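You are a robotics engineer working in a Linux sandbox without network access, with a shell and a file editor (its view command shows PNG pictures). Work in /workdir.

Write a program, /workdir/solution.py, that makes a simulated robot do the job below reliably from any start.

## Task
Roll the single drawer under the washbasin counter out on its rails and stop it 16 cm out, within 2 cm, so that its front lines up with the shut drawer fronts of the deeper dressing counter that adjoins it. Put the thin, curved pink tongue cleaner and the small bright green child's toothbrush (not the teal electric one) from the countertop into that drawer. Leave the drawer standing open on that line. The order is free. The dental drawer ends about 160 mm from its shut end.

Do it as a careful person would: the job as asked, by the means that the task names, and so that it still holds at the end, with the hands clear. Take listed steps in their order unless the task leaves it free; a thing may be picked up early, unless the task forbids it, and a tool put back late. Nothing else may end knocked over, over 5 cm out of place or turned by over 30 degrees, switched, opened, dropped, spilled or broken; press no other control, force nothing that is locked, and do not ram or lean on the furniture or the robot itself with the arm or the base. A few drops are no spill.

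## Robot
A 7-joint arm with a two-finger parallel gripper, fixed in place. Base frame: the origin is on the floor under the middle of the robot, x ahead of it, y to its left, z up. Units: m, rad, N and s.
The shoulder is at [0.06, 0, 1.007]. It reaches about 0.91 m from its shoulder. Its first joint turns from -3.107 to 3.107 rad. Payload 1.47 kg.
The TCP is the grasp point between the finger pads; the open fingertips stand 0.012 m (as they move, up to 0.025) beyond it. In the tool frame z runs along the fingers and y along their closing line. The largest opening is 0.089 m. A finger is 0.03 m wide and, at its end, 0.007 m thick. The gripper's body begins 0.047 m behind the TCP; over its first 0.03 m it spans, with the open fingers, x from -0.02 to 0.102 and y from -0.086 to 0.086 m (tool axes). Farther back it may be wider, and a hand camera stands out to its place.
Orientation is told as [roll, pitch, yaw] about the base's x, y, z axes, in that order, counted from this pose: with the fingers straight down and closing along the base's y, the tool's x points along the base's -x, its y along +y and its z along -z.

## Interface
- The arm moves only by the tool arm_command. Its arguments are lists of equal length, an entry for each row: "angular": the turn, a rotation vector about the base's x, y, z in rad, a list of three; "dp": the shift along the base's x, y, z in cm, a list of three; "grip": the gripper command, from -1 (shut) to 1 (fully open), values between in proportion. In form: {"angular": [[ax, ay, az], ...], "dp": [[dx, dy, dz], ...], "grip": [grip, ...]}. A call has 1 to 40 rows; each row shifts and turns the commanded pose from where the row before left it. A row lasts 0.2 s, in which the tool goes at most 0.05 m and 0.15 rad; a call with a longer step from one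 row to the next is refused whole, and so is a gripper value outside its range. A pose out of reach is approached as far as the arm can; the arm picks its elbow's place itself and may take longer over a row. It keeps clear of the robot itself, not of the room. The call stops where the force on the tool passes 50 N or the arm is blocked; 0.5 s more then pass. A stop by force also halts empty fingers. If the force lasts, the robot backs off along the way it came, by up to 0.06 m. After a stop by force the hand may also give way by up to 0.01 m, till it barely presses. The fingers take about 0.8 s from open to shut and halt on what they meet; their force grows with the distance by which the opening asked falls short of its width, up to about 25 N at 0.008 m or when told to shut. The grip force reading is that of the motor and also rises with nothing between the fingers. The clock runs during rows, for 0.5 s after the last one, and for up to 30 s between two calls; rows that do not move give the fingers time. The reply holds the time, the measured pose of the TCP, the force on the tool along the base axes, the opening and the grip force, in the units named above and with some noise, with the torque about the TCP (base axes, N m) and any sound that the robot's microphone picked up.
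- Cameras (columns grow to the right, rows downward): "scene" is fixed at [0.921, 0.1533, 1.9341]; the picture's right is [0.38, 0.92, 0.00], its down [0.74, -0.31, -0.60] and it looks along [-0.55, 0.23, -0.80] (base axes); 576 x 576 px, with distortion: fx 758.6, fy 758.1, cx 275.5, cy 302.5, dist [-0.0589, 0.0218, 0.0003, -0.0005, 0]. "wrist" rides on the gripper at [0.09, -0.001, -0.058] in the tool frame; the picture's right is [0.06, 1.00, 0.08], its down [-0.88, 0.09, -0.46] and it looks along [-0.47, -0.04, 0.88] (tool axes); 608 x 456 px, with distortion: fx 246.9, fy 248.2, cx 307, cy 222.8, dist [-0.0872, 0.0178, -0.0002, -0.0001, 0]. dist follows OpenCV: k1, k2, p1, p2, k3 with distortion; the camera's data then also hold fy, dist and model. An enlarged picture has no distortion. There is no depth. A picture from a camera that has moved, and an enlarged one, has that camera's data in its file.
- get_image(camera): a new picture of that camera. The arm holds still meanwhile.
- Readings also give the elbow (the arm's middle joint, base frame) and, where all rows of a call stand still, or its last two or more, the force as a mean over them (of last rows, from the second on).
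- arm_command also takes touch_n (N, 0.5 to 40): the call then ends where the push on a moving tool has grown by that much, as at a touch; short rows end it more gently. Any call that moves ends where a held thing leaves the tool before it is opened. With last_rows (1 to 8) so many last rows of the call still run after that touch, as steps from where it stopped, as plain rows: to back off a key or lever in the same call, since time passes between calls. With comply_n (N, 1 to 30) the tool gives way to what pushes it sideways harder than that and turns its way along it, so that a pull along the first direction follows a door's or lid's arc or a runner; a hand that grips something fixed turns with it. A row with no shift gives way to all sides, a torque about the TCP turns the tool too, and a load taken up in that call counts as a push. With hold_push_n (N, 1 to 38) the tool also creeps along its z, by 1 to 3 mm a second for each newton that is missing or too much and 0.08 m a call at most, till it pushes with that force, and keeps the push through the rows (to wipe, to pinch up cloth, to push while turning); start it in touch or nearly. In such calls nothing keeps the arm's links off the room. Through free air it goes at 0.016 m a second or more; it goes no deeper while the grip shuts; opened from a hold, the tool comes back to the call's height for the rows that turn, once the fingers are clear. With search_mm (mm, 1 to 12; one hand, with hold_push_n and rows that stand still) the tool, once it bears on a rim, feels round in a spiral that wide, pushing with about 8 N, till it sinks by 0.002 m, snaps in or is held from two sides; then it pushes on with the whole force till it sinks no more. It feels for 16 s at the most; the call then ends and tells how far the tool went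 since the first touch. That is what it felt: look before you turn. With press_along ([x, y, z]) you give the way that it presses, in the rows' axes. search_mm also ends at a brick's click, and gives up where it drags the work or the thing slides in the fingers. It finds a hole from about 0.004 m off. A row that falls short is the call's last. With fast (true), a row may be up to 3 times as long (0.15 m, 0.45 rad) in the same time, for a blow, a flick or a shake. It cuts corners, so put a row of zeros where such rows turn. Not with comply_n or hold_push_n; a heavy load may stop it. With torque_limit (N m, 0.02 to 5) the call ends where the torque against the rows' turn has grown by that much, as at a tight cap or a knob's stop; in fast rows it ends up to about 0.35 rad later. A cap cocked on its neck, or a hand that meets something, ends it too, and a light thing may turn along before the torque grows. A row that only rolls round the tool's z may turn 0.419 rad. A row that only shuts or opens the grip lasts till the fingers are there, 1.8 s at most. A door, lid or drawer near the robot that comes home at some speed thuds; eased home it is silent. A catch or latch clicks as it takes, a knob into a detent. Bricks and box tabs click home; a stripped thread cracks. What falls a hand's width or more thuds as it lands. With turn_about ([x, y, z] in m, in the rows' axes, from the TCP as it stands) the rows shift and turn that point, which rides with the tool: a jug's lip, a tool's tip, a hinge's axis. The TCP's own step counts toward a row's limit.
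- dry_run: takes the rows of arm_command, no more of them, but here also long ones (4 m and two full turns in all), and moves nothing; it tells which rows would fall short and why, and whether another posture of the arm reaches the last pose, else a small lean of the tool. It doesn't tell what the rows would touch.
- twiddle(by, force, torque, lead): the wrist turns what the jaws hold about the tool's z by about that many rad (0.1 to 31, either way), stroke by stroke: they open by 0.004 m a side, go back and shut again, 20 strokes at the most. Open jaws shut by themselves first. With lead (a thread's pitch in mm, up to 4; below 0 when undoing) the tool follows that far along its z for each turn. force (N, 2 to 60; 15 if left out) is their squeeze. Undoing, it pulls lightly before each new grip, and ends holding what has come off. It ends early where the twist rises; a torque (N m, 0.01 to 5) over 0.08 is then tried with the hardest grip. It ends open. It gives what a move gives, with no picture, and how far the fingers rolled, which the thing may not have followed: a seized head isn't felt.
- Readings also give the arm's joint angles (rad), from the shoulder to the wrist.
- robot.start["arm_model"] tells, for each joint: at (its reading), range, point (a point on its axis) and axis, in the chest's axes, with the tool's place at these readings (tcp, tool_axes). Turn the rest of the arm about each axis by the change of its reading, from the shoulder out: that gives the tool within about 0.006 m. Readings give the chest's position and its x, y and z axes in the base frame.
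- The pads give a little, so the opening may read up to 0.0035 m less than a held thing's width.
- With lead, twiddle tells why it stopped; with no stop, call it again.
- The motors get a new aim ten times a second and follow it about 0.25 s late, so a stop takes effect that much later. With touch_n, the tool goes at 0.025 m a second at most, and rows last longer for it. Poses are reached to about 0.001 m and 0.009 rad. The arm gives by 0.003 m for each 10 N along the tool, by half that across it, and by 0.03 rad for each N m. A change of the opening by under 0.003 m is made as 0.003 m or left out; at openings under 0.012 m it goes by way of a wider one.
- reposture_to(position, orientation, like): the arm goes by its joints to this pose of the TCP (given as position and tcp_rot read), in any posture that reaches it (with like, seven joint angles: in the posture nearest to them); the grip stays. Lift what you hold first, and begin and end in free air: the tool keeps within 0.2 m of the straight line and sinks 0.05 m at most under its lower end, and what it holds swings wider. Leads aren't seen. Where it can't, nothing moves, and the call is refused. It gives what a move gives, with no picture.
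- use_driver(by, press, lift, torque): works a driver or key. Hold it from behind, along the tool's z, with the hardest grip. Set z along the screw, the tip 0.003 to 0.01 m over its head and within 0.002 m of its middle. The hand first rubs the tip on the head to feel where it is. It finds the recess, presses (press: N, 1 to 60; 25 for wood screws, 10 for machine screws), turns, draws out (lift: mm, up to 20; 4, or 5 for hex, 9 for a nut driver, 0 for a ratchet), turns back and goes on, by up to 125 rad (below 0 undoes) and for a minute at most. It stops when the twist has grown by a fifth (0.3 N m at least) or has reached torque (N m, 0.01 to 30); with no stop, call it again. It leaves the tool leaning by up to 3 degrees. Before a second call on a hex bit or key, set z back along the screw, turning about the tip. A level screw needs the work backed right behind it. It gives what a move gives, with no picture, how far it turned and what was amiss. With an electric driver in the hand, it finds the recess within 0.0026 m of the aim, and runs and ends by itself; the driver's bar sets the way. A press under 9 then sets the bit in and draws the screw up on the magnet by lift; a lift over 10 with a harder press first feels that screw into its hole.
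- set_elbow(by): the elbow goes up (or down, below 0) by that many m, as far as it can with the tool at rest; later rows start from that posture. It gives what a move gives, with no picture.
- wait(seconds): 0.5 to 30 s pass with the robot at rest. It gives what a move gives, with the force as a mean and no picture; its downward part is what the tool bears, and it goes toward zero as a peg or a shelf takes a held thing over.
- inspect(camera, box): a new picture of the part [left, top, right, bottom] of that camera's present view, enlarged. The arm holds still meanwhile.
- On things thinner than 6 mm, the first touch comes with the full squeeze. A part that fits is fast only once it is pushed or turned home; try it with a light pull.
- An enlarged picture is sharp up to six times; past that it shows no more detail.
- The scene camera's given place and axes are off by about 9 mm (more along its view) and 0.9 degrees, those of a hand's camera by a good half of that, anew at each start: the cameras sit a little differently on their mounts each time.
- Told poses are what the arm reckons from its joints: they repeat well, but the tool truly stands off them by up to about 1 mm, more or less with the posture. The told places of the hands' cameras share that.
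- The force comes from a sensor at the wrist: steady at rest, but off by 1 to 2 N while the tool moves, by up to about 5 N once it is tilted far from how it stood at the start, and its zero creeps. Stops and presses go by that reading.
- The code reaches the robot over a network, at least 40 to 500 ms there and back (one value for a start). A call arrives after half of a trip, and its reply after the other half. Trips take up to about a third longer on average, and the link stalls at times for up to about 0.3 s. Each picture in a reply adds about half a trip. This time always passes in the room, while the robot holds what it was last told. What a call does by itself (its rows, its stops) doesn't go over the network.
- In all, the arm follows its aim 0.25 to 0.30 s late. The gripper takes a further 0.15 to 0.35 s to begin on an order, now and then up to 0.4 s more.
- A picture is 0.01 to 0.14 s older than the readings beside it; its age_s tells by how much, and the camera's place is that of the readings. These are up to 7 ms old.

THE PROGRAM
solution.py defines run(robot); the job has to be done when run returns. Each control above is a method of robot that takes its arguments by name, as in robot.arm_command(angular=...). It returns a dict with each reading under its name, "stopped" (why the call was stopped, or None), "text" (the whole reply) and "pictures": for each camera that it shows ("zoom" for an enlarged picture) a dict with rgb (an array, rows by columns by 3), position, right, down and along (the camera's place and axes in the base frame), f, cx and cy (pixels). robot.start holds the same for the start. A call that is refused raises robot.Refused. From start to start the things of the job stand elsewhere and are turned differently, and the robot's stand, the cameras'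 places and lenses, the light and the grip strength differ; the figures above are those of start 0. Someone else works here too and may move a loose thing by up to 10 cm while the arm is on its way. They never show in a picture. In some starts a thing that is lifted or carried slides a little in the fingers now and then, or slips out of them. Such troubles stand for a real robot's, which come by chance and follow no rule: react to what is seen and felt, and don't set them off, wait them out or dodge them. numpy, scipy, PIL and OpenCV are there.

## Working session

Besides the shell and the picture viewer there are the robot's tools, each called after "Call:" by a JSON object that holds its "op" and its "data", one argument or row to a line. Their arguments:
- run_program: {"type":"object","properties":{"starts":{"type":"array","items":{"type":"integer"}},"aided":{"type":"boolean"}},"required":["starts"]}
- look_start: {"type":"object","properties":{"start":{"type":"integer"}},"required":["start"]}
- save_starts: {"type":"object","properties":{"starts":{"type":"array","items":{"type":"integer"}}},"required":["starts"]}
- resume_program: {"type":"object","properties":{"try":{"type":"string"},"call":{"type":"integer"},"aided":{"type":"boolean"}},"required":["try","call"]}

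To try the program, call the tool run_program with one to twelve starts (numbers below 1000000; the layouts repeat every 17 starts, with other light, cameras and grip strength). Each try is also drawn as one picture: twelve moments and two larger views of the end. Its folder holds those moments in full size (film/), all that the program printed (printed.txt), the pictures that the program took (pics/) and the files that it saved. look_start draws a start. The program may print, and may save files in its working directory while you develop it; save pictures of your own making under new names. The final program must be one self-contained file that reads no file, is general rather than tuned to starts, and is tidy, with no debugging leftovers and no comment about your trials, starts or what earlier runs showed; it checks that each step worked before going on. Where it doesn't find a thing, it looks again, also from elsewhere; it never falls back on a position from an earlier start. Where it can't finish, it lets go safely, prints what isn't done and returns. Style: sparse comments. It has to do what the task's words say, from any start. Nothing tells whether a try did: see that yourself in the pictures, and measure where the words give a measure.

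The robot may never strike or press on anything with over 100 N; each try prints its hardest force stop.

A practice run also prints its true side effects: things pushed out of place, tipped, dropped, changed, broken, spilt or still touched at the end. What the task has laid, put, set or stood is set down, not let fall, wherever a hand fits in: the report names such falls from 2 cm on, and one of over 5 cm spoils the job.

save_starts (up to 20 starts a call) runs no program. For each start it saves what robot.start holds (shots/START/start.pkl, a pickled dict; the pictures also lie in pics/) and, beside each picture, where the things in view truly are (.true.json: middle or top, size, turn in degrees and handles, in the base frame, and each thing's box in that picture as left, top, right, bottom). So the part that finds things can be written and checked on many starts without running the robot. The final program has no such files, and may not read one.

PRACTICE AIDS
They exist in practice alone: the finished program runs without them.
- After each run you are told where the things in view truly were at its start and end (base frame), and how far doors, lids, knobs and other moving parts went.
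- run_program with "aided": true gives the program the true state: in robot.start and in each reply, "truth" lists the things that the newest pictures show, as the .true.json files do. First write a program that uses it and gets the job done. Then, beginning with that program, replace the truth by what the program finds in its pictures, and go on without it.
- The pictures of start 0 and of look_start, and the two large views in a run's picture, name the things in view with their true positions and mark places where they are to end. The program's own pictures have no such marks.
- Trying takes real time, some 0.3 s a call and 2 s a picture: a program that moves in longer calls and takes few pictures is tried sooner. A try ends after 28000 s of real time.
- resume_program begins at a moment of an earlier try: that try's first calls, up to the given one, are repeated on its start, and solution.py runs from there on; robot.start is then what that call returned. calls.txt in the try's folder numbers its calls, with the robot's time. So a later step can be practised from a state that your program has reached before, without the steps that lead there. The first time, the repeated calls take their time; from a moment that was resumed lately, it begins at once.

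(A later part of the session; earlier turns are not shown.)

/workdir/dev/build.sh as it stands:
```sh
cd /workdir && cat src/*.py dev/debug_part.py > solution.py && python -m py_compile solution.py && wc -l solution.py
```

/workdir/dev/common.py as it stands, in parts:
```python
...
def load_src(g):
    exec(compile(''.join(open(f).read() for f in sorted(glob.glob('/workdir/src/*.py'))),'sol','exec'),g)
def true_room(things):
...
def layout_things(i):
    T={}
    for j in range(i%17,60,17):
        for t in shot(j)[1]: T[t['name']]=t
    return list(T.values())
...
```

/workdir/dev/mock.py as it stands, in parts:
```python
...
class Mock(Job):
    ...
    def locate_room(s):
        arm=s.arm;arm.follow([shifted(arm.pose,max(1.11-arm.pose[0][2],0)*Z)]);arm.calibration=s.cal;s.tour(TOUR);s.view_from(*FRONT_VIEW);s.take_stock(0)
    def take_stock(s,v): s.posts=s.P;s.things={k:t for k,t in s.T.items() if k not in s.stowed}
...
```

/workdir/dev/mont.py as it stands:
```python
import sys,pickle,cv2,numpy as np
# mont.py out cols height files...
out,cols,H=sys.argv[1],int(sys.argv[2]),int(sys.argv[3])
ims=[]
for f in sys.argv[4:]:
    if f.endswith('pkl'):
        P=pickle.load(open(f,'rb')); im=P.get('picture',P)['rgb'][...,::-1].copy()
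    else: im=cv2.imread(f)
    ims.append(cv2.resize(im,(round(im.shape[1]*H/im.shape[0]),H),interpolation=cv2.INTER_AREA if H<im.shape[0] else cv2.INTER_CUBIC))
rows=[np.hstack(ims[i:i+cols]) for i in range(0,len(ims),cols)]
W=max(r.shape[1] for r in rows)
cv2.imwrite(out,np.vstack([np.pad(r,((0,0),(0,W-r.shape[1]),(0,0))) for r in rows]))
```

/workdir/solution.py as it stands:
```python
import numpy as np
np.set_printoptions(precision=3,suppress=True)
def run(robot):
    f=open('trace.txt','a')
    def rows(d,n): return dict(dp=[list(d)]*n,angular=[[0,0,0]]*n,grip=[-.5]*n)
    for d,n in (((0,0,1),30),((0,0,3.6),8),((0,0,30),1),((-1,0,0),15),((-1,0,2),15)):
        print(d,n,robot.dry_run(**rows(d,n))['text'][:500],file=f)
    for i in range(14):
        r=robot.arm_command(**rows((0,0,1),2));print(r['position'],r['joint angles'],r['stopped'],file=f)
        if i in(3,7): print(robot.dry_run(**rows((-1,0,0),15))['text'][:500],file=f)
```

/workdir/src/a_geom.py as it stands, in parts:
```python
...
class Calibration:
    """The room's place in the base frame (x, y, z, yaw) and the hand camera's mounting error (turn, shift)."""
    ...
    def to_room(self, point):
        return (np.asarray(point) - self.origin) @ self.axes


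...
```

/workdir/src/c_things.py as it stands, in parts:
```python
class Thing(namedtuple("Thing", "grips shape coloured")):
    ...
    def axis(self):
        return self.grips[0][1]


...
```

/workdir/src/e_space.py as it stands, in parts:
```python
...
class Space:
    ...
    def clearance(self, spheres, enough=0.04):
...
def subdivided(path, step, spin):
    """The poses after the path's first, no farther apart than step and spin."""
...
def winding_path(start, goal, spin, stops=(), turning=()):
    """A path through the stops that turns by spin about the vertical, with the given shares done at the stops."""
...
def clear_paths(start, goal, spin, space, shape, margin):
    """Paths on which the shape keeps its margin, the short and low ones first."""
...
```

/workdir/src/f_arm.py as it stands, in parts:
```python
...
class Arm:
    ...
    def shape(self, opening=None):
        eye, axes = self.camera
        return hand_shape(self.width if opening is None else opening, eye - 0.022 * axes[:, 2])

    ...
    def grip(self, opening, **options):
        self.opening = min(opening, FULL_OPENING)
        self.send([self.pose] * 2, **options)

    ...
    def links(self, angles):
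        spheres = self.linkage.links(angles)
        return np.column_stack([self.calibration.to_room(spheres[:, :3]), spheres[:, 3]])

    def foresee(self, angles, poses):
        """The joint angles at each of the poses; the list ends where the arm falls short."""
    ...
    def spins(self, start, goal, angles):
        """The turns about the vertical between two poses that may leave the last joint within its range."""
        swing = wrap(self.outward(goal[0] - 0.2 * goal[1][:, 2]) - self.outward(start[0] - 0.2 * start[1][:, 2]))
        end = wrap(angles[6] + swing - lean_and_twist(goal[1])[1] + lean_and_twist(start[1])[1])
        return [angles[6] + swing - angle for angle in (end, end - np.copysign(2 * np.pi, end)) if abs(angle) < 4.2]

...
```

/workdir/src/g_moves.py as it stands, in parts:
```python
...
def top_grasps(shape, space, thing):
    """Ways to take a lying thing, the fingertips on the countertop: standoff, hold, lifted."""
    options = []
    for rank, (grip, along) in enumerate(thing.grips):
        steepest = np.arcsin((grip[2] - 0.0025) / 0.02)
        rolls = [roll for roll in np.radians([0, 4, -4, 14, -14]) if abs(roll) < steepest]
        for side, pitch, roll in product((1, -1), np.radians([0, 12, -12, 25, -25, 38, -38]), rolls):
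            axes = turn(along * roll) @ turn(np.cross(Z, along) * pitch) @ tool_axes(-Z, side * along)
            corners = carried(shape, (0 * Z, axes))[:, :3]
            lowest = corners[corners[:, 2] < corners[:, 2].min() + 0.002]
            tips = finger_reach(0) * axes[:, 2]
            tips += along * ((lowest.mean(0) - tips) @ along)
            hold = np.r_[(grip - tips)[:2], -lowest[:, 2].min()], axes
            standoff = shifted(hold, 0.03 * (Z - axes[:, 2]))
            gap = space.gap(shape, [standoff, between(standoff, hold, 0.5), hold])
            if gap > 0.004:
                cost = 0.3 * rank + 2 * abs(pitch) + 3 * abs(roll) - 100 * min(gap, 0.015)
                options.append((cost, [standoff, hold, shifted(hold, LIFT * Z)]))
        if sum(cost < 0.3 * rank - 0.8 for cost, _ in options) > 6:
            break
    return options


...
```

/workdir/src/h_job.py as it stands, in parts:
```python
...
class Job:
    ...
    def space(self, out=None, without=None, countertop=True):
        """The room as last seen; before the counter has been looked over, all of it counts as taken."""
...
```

```bash
cd /workdir && cat > dev/t_room.py <<'E'
from mock import *
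import mock
def opts(j,kind):
    j.arm.calibration=j.cal;j.out=.175;j.take_stock(0);t=j.things[kind];st=t.axis[2]>.5
    return (side_grasps if st else top_grasps)(j.arm.shape(kind.opening),j.space(without=kind,countertop=st),t)
if __name__=='__main__':
  for a in sys.argv[1:]:
    j=Mock(*map(int,a.split(':')))
    for k in KINDS:
        o=opts(j,k);t=j.T[k];print(a,k.name[:5],t.shape[0,:2].round(3),t.shape[-1,:2].round(3),'cup',np.round(j.P[0][:2],3),len(o),min([c for c,_ in o],default=0))
E
python dev/t_room.py 1:2 3:2 5:2 10:2 16:2; python - <<'E'
import sys;sys.path.insert(0,'/workdir/dev')
from common import *
load_src(globals())
from collections import defaultdict
D=defaultdict(list)
for i in range(17):
    th=layout_things(i);c=Calibration(true_room(th))
    for t in th:
        if 'centre' in t:
            p=c.to_room(t['centre'])
            if -.45<p[0]<.45 and p[1]>0 and -.01<p[2]<.3: D[t['name']].append(np.r_[p,t.get('size',[0,0,0])])
for k,v in D.items():
    v=np.array(v);print(k,len(v),v[:,:2].min(0).round(3),v[:,:2].max(0).round(3),v[:,3:].mean(0).round(3))
E
```

```text
1:2 child [0.025 0.296] [-0.08   0.406] cup [-0.009  0.237] 19 -0.2556674703076176
1:2 tongu [-0.153  0.072] [-0.205  0.189] cup [-0.009  0.237] 40 -1.5
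3:2 child [0.207 0.282] [0.205 0.13 ] cup [-0.055  0.23 ] 0 0
3:2 tongu [-0.119  0.131] [-0.153  0.254] cup [-0.055  0.23 ] 58 0.11887902047863896
5:2 child [-0.009  0.323] [-0.157  0.359] cup [-0.064  0.257] 0 0
5:2 tongu [-0.118  0.097] [-0.15  0.22] cup [-0.064  0.257] 28 -1.5
10:2 child [0.069 0.025] [-0.08   0.055] cup [-0.05  0.25] 70 -1.5
10:2 tongu [-0.092  0.18 ] [-0.176  0.275] cup [-0.05  0.25] 0 0
16:2 child [0.068 0.245] [0.065 0.397] cup [0.003 0.249] 0 0
16:2 tongu [-0.168  0.203] [-0.231  0.314] cup [0.003 0.249] 46 -0.6273353740028352
tongue cleaner 17 [-0.184  0.168] [-0.173  0.179] [0.014 0.068 0.12 ]
child toothbrush 17 [-0.102  0.028] [0.188 0.347] [0.034 0.021 0.166]
toothbrush head 16 [-0.194  0.316] [-0.143  0.342] [0.014 0.014 0.076]
electric toothbrush 12 [-0.146  0.316] [-0.144  0.318] [0.029 0.029 0.146]
green hand soap pump 8 [-0.296  0.449] [-0.295  0.45 ] [0. 0. 0.]
sponge 13 [0.115 0.116] [0.116 0.118] [0. 0. 0.]
teal toothbrush button 14 [-0.19   0.302] [-0.144  0.33 ] [0. 0. 0.]
rinsing cup 14 [-0.09   0.207] [0.003 0.296] [0.072 0.068 0.096]
hand soap pump bottle 1 [-0.294  0.462] [-0.294  0.462] [0.072 0.072 0.166]
mouthwash cap 3 [0.135 0.366] [0.136 0.367] [0.037 0.037 0.022]
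mouthwash bottle 1 [0.135 0.366] [0.135 0.366] [0.072 0.072 0.186]
measuring jug 2 [0.324 0.151] [0.325 0.153] [0.142 0.095 0.12 ]
```

```bash
cd /workdir && python dev/mont.py my/a.png 2 500 runs/013_start24/v03.pkl runs/013_start19/v03.pkl
```

```text
(no output)
```

View /workdir/my/a.png

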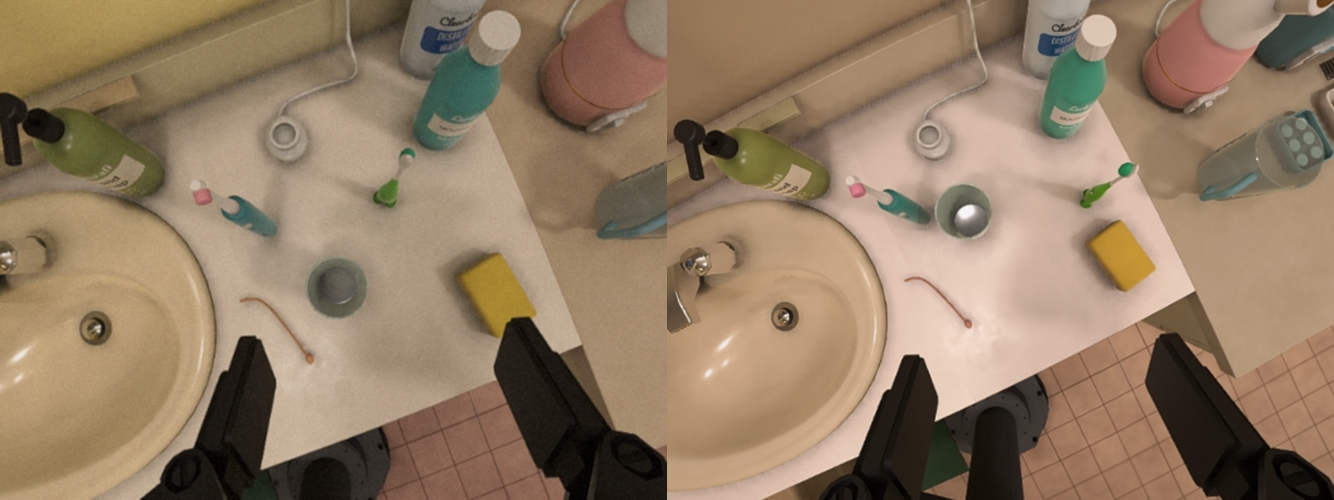

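```bash
cd /workdir && cat > dev/t_mc.py <<'E'
from t_room import *
seeds=list(map(int,sys.argv[1:]));res={0:[],1:[]};t0=time.time()
for sd in seeds:
  for i in range(17):
    j=Mock(i,sd)
    for n,k in enumerate(KINDS):
        o=opts(j,k);res[n].append(len(o)>0)
        if not o: t=j.T[k];print(f'{i}:{sd}',k.name[:5],t.shape[0,:2].round(2),t.shape[-1,:2].round(2),'cup',np.round(j.P[0][:2],2))
print({k:np.mean(v) for k,v in res.items()},time.time()-t0)
E
export OMP_NUM_THREADS=1; (python dev/t_mc.py 2 4 6 > /tmp/a & python dev/t_mc.py 1 3 5 > /tmp/b; wait); cat /tmp/a /tmp/b
```

```text
3:2 child [0.21 0.28] [0.2  0.13] cup [-0.05  0.23]
5:2 child [-0.01  0.32] [-0.16  0.36] cup [-0.06  0.26]
10:2 tongu [-0.09  0.18] [-0.18  0.28] cup [-0.05  0.25]
16:2 child [0.07 0.25] [0.07 0.4 ] cup [0.   0.25]
{0: np.float64(0.9411764705882353), 1: np.float64(0.9803921568627451)} 5.771813869476318
1:3 child [0.07 0.4 ] [0.07 0.4 ] cup [-0.01  0.24]
12:3 tongu [-0.08  0.16] [-0.13  0.27] cup [-0.04  0.22]
16:5 child [0.05 0.3 ] [0.05 0.3 ] cup [0.   0.25]
{0: np.float64(0.9607843137254902), 1: np.float64(0.9803921568627451)} 3.5240585803985596
```

```bash
cd /workdir && sed -i 's/np.radians(\[0, 4, -4, 14, -14\])/np.radians([0, 4, -4, 12, -12, 21, -21])/' src/g_moves.py && cat > /tmp/t.py <<'E'
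import sys;sys.path.insert(0,'/workdir/dev')
from t_room import *
j=Mock(1,2);o=opts(j,KINDS[0]);sp=j.space();a=j.arm
j.locate_room();a.grip(.04)
for c,p in sorted(o,key=lambda o:o[0])[:8]:
    print(round(c,2),p[1][0].round(3),p[1][1][:,2].round(2),p[1][1][:,0].round(2),'gap',round(sp.gap(a.shape(),p[:1]),4))
    for spin in a.spins(a.pose,p[0],a.angles):
        way=subdivided([a.pose]+winding_path(a.pose,p[0],spin),.08,.3);ps=a.foresee(a.angles,way);print('   ',len(ps),len(way),ps[-1].round(1),sp.clearance(a.links(ps[-1])),len(list(islice(clear_paths(a.pose,p[0],spin,sp,a.shape(),.008),3))))
E
python /tmp/t.py
```

```text
Traceback (most recent call last):
  File "/tmp/t.py", line 4, in <module>
    j.locate_room();a.grip(.04)
    ~~~~~~~~~~~~~^^
  File "/workdir/dev/mock.py", line 49, in locate_room
    arm=s.arm;arm.follow([shifted(arm.pose,max(1.11-arm.pose[0][2],0)*Z)]);arm.calibration=s.cal;s.tour(TOUR);s.view_from(*FRONT_VIEW);s.take_stock(0)
              ~~~~~~~~~~^^^^^^^^^^^^^^^^^^^^^^^^^^^^^^^^^^^^^^^^^^^^^^^^^^
  File "sol", line 764, in follow
mock.Stuck: the arm did not get through (out of reach)
```

```bash
cd /workdir && sed -i 's/^j.locate_room()/a.calibration=Calibration();j.locate_room()/' /tmp/t.py && python /tmp/t.py
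```

```text
-0.26 [-0.018  0.344  0.026] [-0.05 -0.05 -1.  ] [ 0.69 -0.72 -0.  ] gap 0.0208
    4 6 [ 0.7  0.6 -0.   1.3 -0.2  1.1  2.3] 0.04 3
    17 21 [ 0.6  1.   0.1  0.7 -0.2  1.4 -2.8] 0.04 3
-0.09 [-0.032  0.358  0.026] [-0.05 -0.05 -1.  ] [ 0.69 -0.72 -0.  ] gap 0.0064
    4 6 [ 0.7  0.6 -0.   1.3 -0.2  1.2  2.3] 0.04 3
    16 21 [ 0.6  0.9  0.1  0.9 -0.2  1.3 -2.5] 0.04 1
0.0 [-0.051  0.378  0.028] [-0.19  0.1  -0.98] [ 0.67 -0.71 -0.21] gap 0.0102
    5 6 [0.7 1.2 0.  0.4 0.1 1.4 2.2] 0.04 3
    17 21 [ 0.6  1.   0.2  0.8 -0.1  1.2 -2.8] 0.04 3
0.14 [-0.015  0.338  0.026] [ 0.14 -0.15 -0.98] [ 0.68 -0.7   0.21] gap 0.0087
    4 6 [ 0.7  0.6  0.   1.2 -0.3  1.3  2.4] 0.04 1
    22 28 [ 0.7  1.1  0.1  0.6 -0.3  1.6 -2.6] 0.04 1
0.17 [-0.023  0.349  0.028] [-0.19  0.1  -0.98] [ 0.67 -0.71 -0.21] gap 0.0326
    5 6 [ 0.6  0.9 -0.   0.9  0.1  1.2  2.2] 0.04 3
    18 21 [ 0.4  1.   0.5  0.7 -0.3  1.3 -3.1] 0.04 3
0.3 [-0.002  0.332  0.029] [-0.15 -0.14 -0.98] [ 0.69 -0.72  0.  ] gap 0.0151
    4 6 [ 0.7  0.6 -0.1  1.2 -0.1  1.3  2.2] 0.04 2
    16 21 [ 0.6  0.9  0.1  0.8 -0.1  1.5 -2.6] 0.04 2
0.32 [-0.037  0.363  0.028] [-0.19  0.1  -0.98] [ 0.67 -0.71 -0.21] gap 0.0246
    5 6 [ 0.6  1.  -0.   0.7  0.1  1.3  2.2] 0.04 3
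    18 21 [ 0.5  1.2  0.6  0.4 -0.5  1.5 -3.1] 0.04 3
0.36 [-0.023  0.347  0.026] [-0.14  0.15 -0.98] [ 0.68 -0.7  -0.21] gap 0.0271
    5 6 [ 0.6  0.8 -0.   1.1  0.1  1.1  2.2] 0.04 3
    18 21 [ 0.4  0.9  0.4  0.9 -0.3  1.2 -3.1] 0.04 3
```

```bash
cd /workdir && bash dev/build.sh
```

```text
1371 solution.py
```

Call:
{"op": "run_program", "data": {
  "starts": [18,24,35,22,20,28,29,31,32,34],
  "aided": true
}}

```text
start 18: the program ran to its end; ended at 300 s after 157 calls; force stops 0; side effects: none; picture: runs/015_start18/film.png
truly, at the start (base frame, m): dental drawer middle [0.596, 0.361, 0.658], slid to 0.0 (shut 0.0, open 0.374); tongue cleaner middle [0.452, 0.476, 0.803], turned 168.0 degrees; child toothbrush middle [0.72, 0.409, 0.88], turned -53.0 degrees
truly, at the end (base frame, m): dental drawer middle [0.482, 0.248, 0.658], slid to 0.1598 (shut 0.0, open 0.374); tongue cleaner middle [0.508, 0.132, 0.647], turned -131.0 degrees; child toothbrush middle [0.362, 0.252, 0.645], turned -135.0 degrees; sponge middle [0.619, 0.222, 0.813]; toothpaste tube middle [0.465, 0.197, 0.642], turned -43.0 degrees; whitening paste tube middle [0.506, 0.155, 0.641], turned -45.0 degrees; rinsing cup middle [0.617, 0.394, 0.842], turned -77.0 degrees; denture cream tube middle [0.533, 0.097, 0.642], turned -45.0 degrees; toothbrush middle [0.432, 0.23, 0.637], turned -43.0 degrees; toothbrush middle [0.408, 0.254, 0.637], turned -48.0 degrees; toothbrush middle [0.385, 0.277, 0.637], turned -47.0 degrees; toothbrush middle [0.362, 0.301, 0.637], turned -48.0 degrees; measuring jug middle [0.792, 0.098, 0.857], turned 145.0 degrees; toothbrush middle [0.338, 0.325, 0.637], turned -47.0 degrees; teal toothbrush button middle [0.568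, 0.538, 0.913], slid to -0.0 (shut 0.0, open 0.002); toothbrush head middle [0.578, 0.547, 0.981], turned -45.0 degrees
truly, parts that move: dental drawer slides from 0 (shut) to 374 (open) mm: 0 at the start, 0 to 173.9 on the way, 159.8 at the end; teal toothbrush button slides from 0 (shut) to 2 (open) mm: -0 at the start, -0 to -0 on the way, -0 at the end; facial steamer switch turns from -11 (shut) to 11 (open) degrees: -11 at the start, -11 to -11 on the way, -11 at the end; green hand soap pump slides from 0 (shut) to 13 (open) mm: -0 at the start, -0 to -0 on the way, -0 at the end; outlet reset button slides from 0 (shut) to 2 (open) mm: -0 at the start, -0 to -0 on the way, -0 at the end; narrow cupboard door turns from 0 (shut) to 105 (open) degrees: 0 at the start, 0 to 0 on the way, 0 at the end; cotton drawer slides from 0 (shut) to 425 (open) mm: 0 at the start, 0 to 0 on the way, 0 at the end; fourth floss lid turns from 0 (shut) to 120 (open) degrees: -0 at the start, -0 to -0 on the way, -0 at the end
Setback: the move ended early (stopped in row 4: the held thing left the tool; the commanded pose is now the measured one).
Done: both things lie in the drawer, 16.1 cm out.

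start 24: the program ran to its end; ended at 555 s after 273 calls; force stops 0; side effects: none; picture: runs/015_start24/film.png
truly, at the start (base frame, m): dental drawer middle [0.454, 0.598, 0.659], slid to 0.0 (shut 0.0, open 0.374); tongue cleaner middle [0.27, 0.597, 0.805], turned -153.0 degrees; child toothbrush middle [0.49, 0.692, 0.882], turned 134.0 degrees
truly, at the end (base frame, m): dental drawer middle [0.436, 0.438, 0.659], slid to 0.1609 (shut 0.0, open 0.374); tongue cleaner middle [0.52, 0.337, 0.657], turned -97.0 degrees; dental drawer inside top [0.443, 0.498, 0.63], turned -6.0 degrees; child toothbrush middle [0.348, 0.381, 0.648], turned 92.0 degrees; sponge middle [0.56, 0.504, 0.815]; rinsing cup middle [0.375, 0.615, 0.844], turned 43.0 degrees; toothpaste tube middle [0.454, 0.387, 0.645], turned -5.0 degrees; toothbrush middle [0.375, 0.396, 0.638], turned -9.0 degrees; toothbrush middle [0.409, 0.392, 0.638], turned -4.0 degrees; toothbrush middle [0.343, 0.399, 0.638], turned -8.0 degrees; toothbrush middle [0.31, 0.403, 0.638], turned -9.0 degrees; fourth floss lid middle [0.374, 0.515, 0.669], turned to -0.0 degrees (shut 0.0, open 120.0); fifth floss lid middle [0.448, 0.506, 0.669], turned to -0.0 degrees (shut 0.0, open 120.0); whitening paste tube middle [0.515, 0.384, 0.645], turned -6.0 degrees; toothbrush middle [0.276, 0.407, 0.638], turned -8.0 degrees; third floss lid middle [0.303, 0.523, 0.669], turned to -0.0 degrees (shut 0.0, open 120.0)
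truly, parts that move: dental drawer slides from 0 (shut) to 374 (open) mm: 0 at the start, 0 to 174.5 on the way, 160.9 at the end; teal toothbrush button slides from 0 (shut) to 2 (open) mm: -0 at the start, -0 to -0 on the way, -0 at the end; green hand soap pump slides from 0 (shut) to 13 (open) mm: -0 at the start, -0 to -0 on the way, -0 at the end; outlet test button slides from 0 (shut) to 2 (open) mm: -0 at the start, -0 to -0 on the way, -0 at the end; outlet reset button slides from 0 (shut) to 2 (open) mm: -0 at the start, -0 to -0 on the way, -0 at the end; narrow cupboard door turns from 0 (shut) to 105 (open) degrees: 0 at the start, 0 to 0 on the way, 0 at the end; fourth floss lid turns from 0 (shut) to 120 (open) degrees: -0 at the start, -0 to -0 on the way, -0 at the end; fifth floss lid turns from 0 (shut) to 120 (open) degrees: -0 at the start, -0 to -0 on the way, -0 at the end
Setback: the move ended early (stopped in row 1: the held thing left the tool; the commanded pose is now the measured one).
Trying again: there is no room for the hand.
Trying again: there is no room for the hand.
Trying again: there is no room for the hand.
Setback: the tongue cleaner had to be put back.
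Trying again: there is no room for the hand.
Trying again: there is no room for the hand.
Trying again: there is no room for the hand.
Setback: the tongue cleaner had to be put back.
Trying again: there is no room for the hand.
Trying again: there is no room for the hand.
Trying again: there is no room for the hand.
Setback: the tongue cleaner had to be put back.
Trying again: there is no room for the hand.
Trying again: there is no room for the hand.
Trying again: there is no room for the hand.
Setback: the tongue cleaner had to be put back.
Done: both things lie in the drawer, 16.2 cm out.

start 35: the program ran to its end; ended at 226 s after 125 calls; force stops 0; side effects: none; picture: runs/015_start35/film.png
truly, at the start (base frame, m): dental drawer middle [0.596, 0.361, 0.658], slid to 0.0 (shut 0.0, open 0.374); tongue cleaner middle [0.452, 0.476, 0.803], turned 168.0 degrees; child toothbrush middle [0.72, 0.409, 0.88], turned -53.0 degrees; toothbrush head middle [0.578, 0.547, 0.981], turned -45.0 degrees; teal toothbrush button middle [0.568, 0.538, 0.913], slid to -0.0 (shut 0.0, open 0.002); electric toothbrush middle [0.578, 0.547, 0.87], turned -45.0 degrees; rinsing cup middle [0.617, 0.394, 0.842], turned -77.0 degrees; green hand soap pump middle [0.567, 0.747, 0.987], slid to -0.0 (shut 0.0, open 0.013); sponge middle [0.619, 0.222, 0.813]
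truly, at the end (base frame, m): dental drawer middle [0.481, 0.248, 0.658], slid to 0.1607 (shut 0.0, open 0.374); tongue cleaner middle [0.513, 0.137, 0.644], turned -125.0 degrees; child toothbrush middle [0.377, 0.251, 0.646], turned -135.0 degrees; sponge middle [0.619, 0.222, 0.813]; toothpaste tube middle [0.463, 0.197, 0.642], turned -44.0 degrees; rinsing cup middle [0.617, 0.394, 0.842], turned -77.0 degrees; whitening paste tube middle [0.504, 0.153, 0.641], turned -45.0 degrees; toothbrush middle [0.431, 0.229, 0.637], turned -43.0 degrees; denture cream tube middle [0.533, 0.096, 0.642], turned -45.0 degrees; toothbrush middle [0.406, 0.254, 0.637], turned -48.0 degrees; toothbrush middle [0.385, 0.277, 0.637], turned -47.0 degrees; toothbrush middle [0.361, 0.301, 0.637], turned -48.0 degrees; toothbrush middle [0.337, 0.326, 0.637], turned -47.0 degrees; measuring jug middle [0.792, 0.098, 0.857], turned 145.0 degrees; toothbrush head middle [0.578, 0.547, 0.981], turned -45.0 degrees; electric toothbrush middle [0.578, 0.547, 0.87], turned -45.0 degrees
truly, parts that move: dental drawer slides from 0 (shut) to 374 (open) mm: 0 at the start, 0 to 175 on the way, 160.7 at the end; teal toothbrush button slides from 0 (shut) to 2 (open) mm: -0 at the start, -0 to -0 on the way, -0 at the end; green hand soap pump slides from 0 (shut) to 13 (open) mm: -0 at the start, -0 to -0 on the way, -0 at the end; outlet test button slides from 0 (shut) to 2 (open) mm: -0 at the start, -0 to -0 on the way, -0 at the end; outlet reset button slides from 0 (shut) to 2 (open) mm: -0 at the start, -0 to -0 on the way, -0 at the end; narrow cupboard door turns from 0 (shut) to 105 (open) degrees: 0 at the start, 0 to 0 on the way, 0 at the end; facial steamer switch turns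 from -11 (shut) to 11 (open) degrees: -11 at the start, -11 to -11 on the way, -11 at the end; right basin cupboard door turns from 0 (shut) to 105 (open) degrees: 0 at the start, 0 to 0 on the way, 0 at the end
Done: both things lie in the drawer, 16.1 cm out.

start 22: the program ran to its end; ended at 289 s after 154 calls; force stops 0; side effects: none; picture: runs/015_start22/film.png
truly, at the start (base frame, m): dental drawer middle [0.032, -0.654, 0.665], slid to 0.0 (shut 0.0, open 0.374); tongue cleaner middle [0.214, -0.623, 0.811], turned 36.0 degrees; child toothbrush middle [0.072, -0.801, 0.887], turned -86.0 degrees
truly, at the end (base frame, m): dental drawer middle [0.023, -0.492, 0.665], slid to 0.1617 (shut 0.0, open 0.374); tongue cleaner middle [-0.071, -0.407, 0.665], turned 102.0 degrees; child toothbrush middle [0.099, -0.419, 0.656], turned 6.0 degrees; sponge middle [-0.087, -0.579, 0.821]; toothpaste tube middle [-0.003, -0.445, 0.65], turned -175.0 degrees; whitening paste tube middle [-0.063, -0.446, 0.65], turned -176.0 degrees; toothbrush middle [0.043, -0.443, 0.644], turned -175.0 degrees; denture cream tube middle [-0.124, -0.43, 0.65], turned -176.0 degrees; toothbrush middle [0.077, -0.441, 0.644], turned -179.0 degrees; toothbrush middle [0.109, -0.439, 0.644], turned -179.0 degrees; rinsing cup middle [0.099, -0.709, 0.852], turned 160.0 degrees; toothbrush middle [0.143, -0.438, 0.644], turned -179.0 degrees; toothbrush middle [0.178, -0.437, 0.644], turned -179.0 degrees; measuring jug middle [-0.294, -0.626, 0.865], turned 13.0 degrees; toothbrush head middle [0.183, -0.765, 0.989], turned -177.0 degrees; electric toothbrush middle [0.183, -0.765, 0.877], turned -177.0 degrees
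truly, parts that move: dental drawer slides from 0 (shut) to 374 (open) mm: 0 at the start, 0 to 174.8 on the way, 161.7 at the end; facial steamer switch turns from -11 (shut) to 11 (open) degrees: -11 at the start, -11 to -11 on the way, -11 at the end; teal toothbrush button slides from 0 (shut) to 2 (open) mm: -0 at the start, -0 to -0 on the way, -0 at the end; green hand soap pump slides from 0 (shut) to 13 (open) mm: -0 at the start, -0 to -0 on the way, -0 at the end; outlet test button slides from 0 (shut) to 2 (open) mm: -0 at the start, -0 to -0 on the way, -0 at the end; outlet reset button slides from 0 (shut) to 2 (open) mm: -0 at the start, -0 to -0 on the way, -0 at the end; narrow cupboard door turns from 0 (shut) to 105 (open) degrees: 0 at the start, 0 to 0 on the way, 0 at the end; cotton drawer slides from 0 (shut) to 425 (open) mm: 0 at the start, 0 to 0 on the way, 0 at the end
Setback: the move ended early (stopped in row 4: the held thing left the tool; the commanded pose is now the measured one).
Done: both things lie in the drawer, 16.2 cm out.

start 20: the program ran to its end; ended at 253 s after 149 calls; force stops 0; side effects: none; picture: runs/015_start20/film.png
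truly, at the start (base frame, m): dental drawer middle [0.37, 0.638, 0.653], slid to 0.0 (shut 0.0, open 0.374); tongue cleaner middle [0.195, 0.62, 0.797], turned -110.0 degrees; child toothbrush middle [0.491, 0.713, 0.875], turned -140.0 degrees; rinsing cup middle [0.318, 0.673, 0.842], turned 17.0 degrees; toothbrush head middle [0.234, 0.767, 0.976], turned -4.0 degrees; electric toothbrush middle [0.234, 0.767, 0.865], turned -4.0 degrees; sponge middle [0.479, 0.548, 0.808]; mouthwash cap middle [0.517, 0.796, 0.97], turned -4.0 degrees; green hand soap pump middle [0.094, 0.91, 0.982], slid to -0.0 (shut 0.0, open 0.013)
truly, at the end (base frame, m): dental drawer middle [0.358, 0.478, 0.653], slid to 0.1608 (shut 0.0, open 0.374); tongue cleaner middle [0.261, 0.392, 0.633], turned -96.0 degrees; child toothbrush middle [0.422, 0.466, 0.637], turned 104.0 degrees; sponge middle [0.479, 0.548, 0.808]; whitening paste tube middle [0.428, 0.402, 0.637], turned -9.0 degrees; toothpaste tube middle [0.378, 0.427, 0.637], turned -3.0 degrees; toothbrush middle [0.333, 0.431, 0.632], turned -2.0 degrees; rinsing cup middle [0.318, 0.673, 0.842], turned 17.0 degrees; denture cream tube middle [0.495, 0.398, 0.637], turned -4.0 degrees; toothbrush middle [0.298, 0.434, 0.632], turned -7.0 degrees; toothbrush middle [0.266, 0.436, 0.632], turned -6.0 degrees; toothbrush middle [0.233, 0.438, 0.632], turned -7.0 degrees; toothbrush middle [0.199, 0.441, 0.632], turned -6.0 degrees; measuring jug middle [0.69, 0.569, 0.852], turned -174.0 degrees; toothbrush head middle [0.234, 0.767, 0.976], turned -4.0 degrees; electric toothbrush middle [0.234, 0.767, 0.865], turned -4.0 degrees
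truly, parts that move: dental drawer slides from 0 (shut) to 374 (open) mm: 0 at the start, 0 to 174.4 on the way, 160.8 at the end; green hand soap pump slides from 0 (shut) to 13 (open) mm: -0 at the start, -0 to -0 on the way, -0 at the end; outlet test button slides from 0 (shut) to 2 (open) mm: -0 at the start, -0 to -0 on the way, -0 at the end; outlet reset button slides from 0 (shut) to 2 (open) mm: -0 at the start, -0 to -0 on the way, -0 at the end; teal toothbrush button slides from 0 (shut) to 2 (open) mm: -0 at the start, -0 to -0 on the way, -0 at the end; narrow cupboard door turns from 0 (shut) to 105 (open) degrees: 0 at the start, 0 to 0 on the way, 0 at the end; facial steamer switch turns from -11 (shut) to 11 (open) degrees: -11 at the start, -11 to -11 on the way, -11 at the end; cotton drawer slides from 0 (shut) to 425 (open) mm: 0 at the start, 0 to 0 on the way, 0 at the end
Setback: the move ended early (stopped in row 6: the held thing left the tool; the commanded pose is now the measured one).
Done: both things lie in the drawer, 16.2 cm out.

start 28: the program ran to its end; ended at 308 s after 172 calls; force stops 0; side effects: tongue cleaner was dropped, not set down; tongue cleaner was let fall 9 cm into its place; picture: runs/015_start28/film.png
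truly, at the start (base frame, m): dental drawer middle [0.703, 0.284, 0.652], slid to 0.0 (shut 0.0, open 0.374); tongue cleaner middle [0.572, 0.413, 0.797], turned 161.0 degrees; child toothbrush middle [0.799, 0.151, 0.874], turned -114.0 degrees; sponge middle [0.711, 0.143, 0.807]; rinsing cup middle [0.689, 0.387, 0.839], turned -2.0 degrees
truly, at the end (base frame, m): dental drawer middle [0.578, 0.184, 0.652], slid to 0.1593 (shut 0.0, open 0.374); tongue cleaner middle [0.436, 0.181, 0.63], turned 76.0 degrees; child toothbrush middle [0.624, 0.106, 0.637], turned 31.0 degrees; sponge middle [0.711, 0.143, 0.807]; rinsing cup middle [0.689, 0.387, 0.839], turned -2.0 degrees; toothpaste tube middle [0.555, 0.136, 0.636], turned -50.0 degrees; toothbrush middle [0.528, 0.17, 0.631], turned -48.0 degrees; toothbrush middle [0.505, 0.198, 0.631], turned -54.0 degrees; toothbrush middle [0.485, 0.223, 0.631], turned -53.0 degrees; toothbrush middle [0.464, 0.25, 0.631], turned -54.0 degrees; whitening paste tube middle [0.595, 0.091, 0.637], turned -51.0 degrees; toothbrush middle [0.443, 0.276, 0.631], turned -53.0 degrees; denture cream tube middle [0.613, 0.029, 0.636], turned -51.0 degrees; toothbrush head middle [0.705, 0.471, 0.975], turned -51.0 degrees; electric toothbrush middle [0.705, 0.471, 0.864], turned -51.0 degrees; measuring jug middle [0.87, 0.002, 0.851], turned 139.0 degrees
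truly, parts that move: dental drawer slides from 0 (shut) to 374 (open) mm: 0 at the start, 0 to 177.6 on the way, 159.3 at the end; teal toothbrush button slides from 0 (shut) to 2 (open) mm: -0 at the start, -0 to -0 on the way, -0 at the end; green hand soap pump slides from 0 (shut) to 13 (open) mm: -0 at the start, -0 to -0 on the way, -0 at the end; narrow cupboard door turns from 0 (shut) to 105 (open) degrees: 0 at the start, 0 to 0 on the way, 0 at the end; facial steamer switch turns from -11 (shut) to 11 (open) degrees: -11 at the start, -11 to -11 on the way, -11 at the end; cotton drawer slides from 0 (shut) to 425 (open) mm: 0 at the start, 0 to 0 on the way, 0 at the end; sixth floss lid turns from 0 (shut) to 120 (open) degrees: -0 at the start, -0 to -0 on the way, -0 at the end; fifth floss lid turns from 0 (shut) to 120 (open) degrees: -0 at the start, -0 to -0 on the way, -0 at the end
Setback: the move ended early (stopped in row 27: the held thing left the tool; the commanded pose is now the measured one).
Not done: the tongue cleaner is not seen in the drawer.

start 29: the program ran to its end; ended at 218 s after 117 calls; force stops 0; side effects: none; picture: runs/015_start29/film.png
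truly, at the start (base frame, m): dental drawer middle [0.485, 0.578, 0.656], slid to 0.0 (shut 0.0, open 0.374); tongue cleaner middle [0.3, 0.575, 0.802], turned -153.0 degrees; child toothbrush middle [0.397, 0.724, 0.878], turned -169.0 degrees
truly, at the end (base frame, m): dental drawer middle [0.468, 0.417, 0.656], slid to 0.1619 (shut 0.0, open 0.374); tongue cleaner middle [0.556, 0.377, 0.631], turned 125.0 degrees; child toothbrush middle [0.382, 0.352, 0.645], turned 83.0 degrees; sponge middle [0.591, 0.485, 0.812]; rinsing cup middle [0.448, 0.604, 0.846], turned -42.0 degrees; toothpaste tube middle [0.487, 0.366, 0.642], turned -4.0 degrees; toothbrush middle [0.442, 0.371, 0.635], turned -4.0 degrees; toothbrush middle [0.408, 0.374, 0.635], turned -8.0 degrees; toothbrush middle [0.376, 0.377, 0.635], turned -7.0 degrees; toothbrush middle [0.342, 0.381, 0.635], turned -8.0 degrees; whitening paste tube middle [0.546, 0.357, 0.641], turned -5.0 degrees; toothbrush middle [0.308, 0.383, 0.635], turned -8.0 degrees; denture cream tube middle [0.605, 0.333, 0.641], turned -5.0 degrees; toothbrush head middle [0.306, 0.741, 0.98], turned 11.0 degrees; electric toothbrush middle [0.306, 0.741, 0.868], turned 11.0 degrees; measuring jug middle [0.803, 0.5, 0.855], turned -176.0 degrees
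truly, parts that move: dental drawer slides from 0 (shut) to 374 (open) mm: 0 at the start, 0 to 175.7 on the way, 161.9 at the end; green hand soap pump slides from 0 (shut) to 13 (open) mm: -0 at the start, -0 to -0 on the way, -0 at the end; teal toothbrush button slides from 0 (shut) to 2 (open) mm: -0 at the start, -0 to -0 on the way, -0 at the end; outlet test button slides from 0 (shut) to 2 (open) mm: -0 at the start, -0 to -0 on the way, -0 at the end; outlet reset button slides from 0 (shut) to 2 (open) mm: -0 at the start, -0 to -0 on the way, -0 at the end; facial steamer switch turns from -11 (shut) to 11 (open) degrees: -11 at the start, -11 to -11 on the way, -11 at the end; narrow cupboard door turns from 0 (shut) to 105 (open) degrees: 0 at the start, 0 to 0 on the way, 0 at the end; fourth floss lid turns from 0 (shut) to 120 (open) degrees: -0 at the start, -0 to -0 on the way, -0 at the end
Done: both things lie in the drawer, 16.2 cm out.

start 31: the program ran to its end; ended at 224 s after 119 calls; force stops 0; side effects: none; picture: runs/015_start31/film.png
truly, at the start (base frame, m): dental drawer middle [0.42, 0.597, 0.66], slid to 0.0 (shut 0.0, open 0.374); tongue cleaner middle [0.237, 0.582, 0.805], turned -149.0 degrees; child toothbrush middle [0.468, 0.617, 0.882], turned 16.0 degrees; rinsing cup middle [0.356, 0.608, 0.848], turned 40.0 degrees; toothbrush head middle [0.279, 0.72, 0.983], turned -2.0 degrees; sponge middle [0.533, 0.512, 0.815]; teal toothbrush button middle [0.279, 0.707, 0.915], slid to -0.0 (shut 0.0, open 0.002); electric toothbrush middle [0.279, 0.72, 0.872], turned -2.0 degrees; mouthwash cap middle [0.561, 0.762, 0.977], turned -2.0 degrees
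truly, at the end (base frame, m): dental drawer middle [0.415, 0.437, 0.66], slid to 0.1601 (shut 0.0, open 0.374); tongue cleaner middle [0.506, 0.399, 0.635], turned 134.0 degrees; child toothbrush middle [0.335, 0.374, 0.648], turned -94.0 degrees; sponge middle [0.533, 0.512, 0.815]; rinsing cup middle [0.356, 0.608, 0.848], turned 40.0 degrees; toothpaste tube middle [0.437, 0.388, 0.645], turned 0.0 degrees; toothbrush middle [0.392, 0.39, 0.639], turned 0.0 degrees; toothbrush middle [0.358, 0.391, 0.639], turned -4.0 degrees; toothbrush middle [0.325, 0.392, 0.639], turned -4.0 degrees; toothbrush middle [0.292, 0.393, 0.639], turned -4.0 degrees; whitening paste tube middle [0.497, 0.384, 0.644], turned -1.0 degrees; toothbrush middle [0.258, 0.394, 0.639], turned -3.0 degrees; teal toothbrush button middle [0.279, 0.707, 0.915], slid to -0.0 (shut 0.0, open 0.002); toothbrush head middle [0.279, 0.72, 0.983], turned -2.0 degrees; denture cream tube middle [0.557, 0.363, 0.644], turned -1.0 degrees; electric toothbrush middle [0.279, 0.72, 0.872], turned -2.0 degrees
truly, parts that move: dental drawer slides from 0 (shut) to 374 (open) mm: 0 at the start, 0 to 176.3 on the way, 160.1 at the end; teal toothbrush button slides from 0 (shut) to 2 (open) mm: -0 at the start, -0 to -0 on the way, -0 at the end; green hand soap pump slides from 0 (shut) to 13 (open) mm: -0 at the start, -0 to -0 on the way, -0 at the end; outlet test button slides from 0 (shut) to 2 (open) mm: -0 at the start, -0 to -0 on the way, -0 at the end; outlet reset button slides from 0 (shut) to 2 (open) mm: -0 at the start, -0 to -0 on the way, -0 at the end; narrow cupboard door turns from 0 (shut) to 105 (open) degrees: 0 at the start, 0 to 0 on the way, 0 at the end; facial steamer switch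 turns from -11 (shut) to 11 (open) degrees: -11 at the start, -11 to -11 on the way, -11 at the end; right basin cupboard door turns from 0 (shut) to 105 (open) degrees: 0 at the start, 0 to 0 on the way, 0 at the end
Done: both things lie in the drawer, 16.1 cm out.

start 32: the program ran to its end; ended at 267 s after 154 calls; force stops 0; side effects: none; picture: runs/015_start32/film.png
truly, at the start (base frame, m): dental drawer middle [0.459, 0.647, 0.654], slid to 0.0 (shut 0.0, open 0.374); tongue cleaner middle [0.275, 0.645, 0.799], turned -153.0 degrees; child toothbrush middle [0.457, 0.618, 0.876], turned -172.0 degrees
truly, at the end (base frame, m): dental drawer middle [0.443, 0.487, 0.654], slid to 0.161 (shut 0.0, open 0.374); tongue cleaner middle [0.377, 0.399, 0.639], turned 45.0 degrees; child toothbrush middle [0.507, 0.449, 0.647], turned -65.0 degrees; sponge middle [0.565, 0.554, 0.809]; toothpaste tube middle [0.461, 0.436, 0.639], turned -4.0 degrees; toothbrush middle [0.416, 0.441, 0.633], turned -4.0 degrees; toothbrush middle [0.382, 0.444, 0.633], turned -8.0 degrees; toothbrush middle [0.35, 0.448, 0.633], turned -8.0 degrees; rinsing cup middle [0.392, 0.715, 0.844], turned 47.0 degrees; toothbrush middle [0.316, 0.451, 0.633], turned -8.0 degrees; whitening paste tube middle [0.521, 0.433, 0.638], turned -5.0 degrees; toothbrush middle [0.283, 0.455, 0.633], turned -8.0 degrees; denture cream tube middle [0.577, 0.402, 0.638], turned -6.0 degrees; toothbrush head middle [0.328, 0.78, 0.978], turned -6.0 degrees; electric toothbrush middle [0.328, 0.78, 0.866], turned -6.0 degrees; measuring jug middle [0.777, 0.568, 0.853], turned -176.0 degrees
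truly, parts that move: dental drawer slides from 0 (shut) to 374 (open) mm: 0 at the start, 0 to 176.2 on the way, 161 at the end; green hand soap pump slides from 0 (shut) to 13 (open) mm: -0 at the start, -0 to -0 on the way, -0 at the end; teal toothbrush button slides from 0 (shut) to 2 (open) mm: -0 at the start, -0 to -0 on the way, -0 at the end; outlet test button slides from 0 (shut) to 2 (open) mm: -0 at the start, -0 to -0 on the way, -0 at the end; narrow cupboard door turns from 0 (shut) to 105 (open) degrees: 0 at the start, 0 to 0 on the way, 0 at the end; facial steamer switch turns from -11 (shut) to 11 (open) degrees: -11 at the start, -11 to -11 on the way, -11 at the end; cotton drawer slides from 0 (shut) to 425 (open) mm: 0 at the start, 0 to 0 on the way, 0 at the end; sixth floss lid turns from 0 (shut) to 120 (open) degrees: -0 at the start, -0 to -0 on the way, -0 at the end
Setback: the move ended early (stopped in row 4: the held thing left the tool; the commanded pose is now the measured one).
Setback: the move ended early (stopped in row 16: the held thing left the tool; the commanded pose is now the measured one).
Done: both things lie in the drawer, 16.2 cm out.

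start 34: the program ran to its end; ended at 224 s after 115 calls; force stops 0; side effects: none; picture: runs/015_start34/film.png
truly, at the start (base frame, m): dental drawer middle [0.383, 0.651, 0.659], slid to 0.0 (shut 0.0, open 0.374); tongue cleaner middle [0.199, 0.633, 0.804], turned -148.0 degrees; child toothbrush middle [0.3, 0.644, 0.881], turned 64.0 degrees; sponge middle [0.497, 0.567, 0.814]
truly, at the end (base frame, m): dental drawer middle [0.38, 0.492, 0.659], slid to 0.1593 (shut 0.0, open 0.374); tongue cleaner middle [0.285, 0.423, 0.64], turned -91.0 degrees; child toothbrush middle [0.464, 0.463, 0.653], turned -58.0 degrees; sponge middle [0.497, 0.567, 0.814]; toothpaste tube middle [0.402, 0.443, 0.645], turned 1.0 degrees; toothbrush middle [0.357, 0.443, 0.638], turned 1.0 degrees; toothbrush middle [0.323, 0.443, 0.638], turned -4.0 degrees; toothbrush middle [0.291, 0.445, 0.638], turned -3.0 degrees; toothbrush middle [0.257, 0.445, 0.638], turned -3.0 degrees; whitening paste tube middle [0.463, 0.445, 0.645], turned 0.0 degrees; toothbrush middle [0.223, 0.446, 0.638], turned -3.0 degrees; rinsing cup middle [0.32, 0.733, 0.844], turned -43.0 degrees; denture cream tube middle [0.522, 0.42, 0.643], turned 0.0 degrees; toothbrush head middle [0.24, 0.772, 0.983], turned -1.0 degrees; electric toothbrush middle [0.24, 0.772, 0.871], turned -1.0 degrees; measuring jug middle [0.706, 0.6, 0.858], turned -171.0 degrees
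truly, parts that move: dental drawer slides from 0 (shut) to 374 (open) mm: 0 at the start, 0 to 175.4 on the way, 159.3 at the end; green hand soap pump slides from 0 (shut) to 13 (open) mm: -0 at the start, -0 to -0 on the way, -0 at the end; teal toothbrush button slides from 0 (shut) to 2 (open) mm: -0 at the start, -0 to -0 on the way, -0 at the end; facial steamer switch turns from -11 (shut) to 11 (open) degrees: -11 at the start, -11 to -11 on the way, -11 at the end; narrow cupboard door turns from 0 (shut) to 105 (open) degrees: 0 at the start, 0 to 0 on the way, 0 at the end; outlet reset button slides from 0 (shut) to 2 (open) mm: -0 at the start, -0 to -0 on the way, -0 at the end; outlet test button slides from 0 (shut) to 2 (open) mm: -0 at the start, -0 to -0 on the way, -0 at the end; sixth floss lid turns from 0 (shut) to 120 (open) degrees: -0 at the start, -0 to -0 on the way, -0 at the end
Done: both things lie in the drawer, 16.0 cm out.
```

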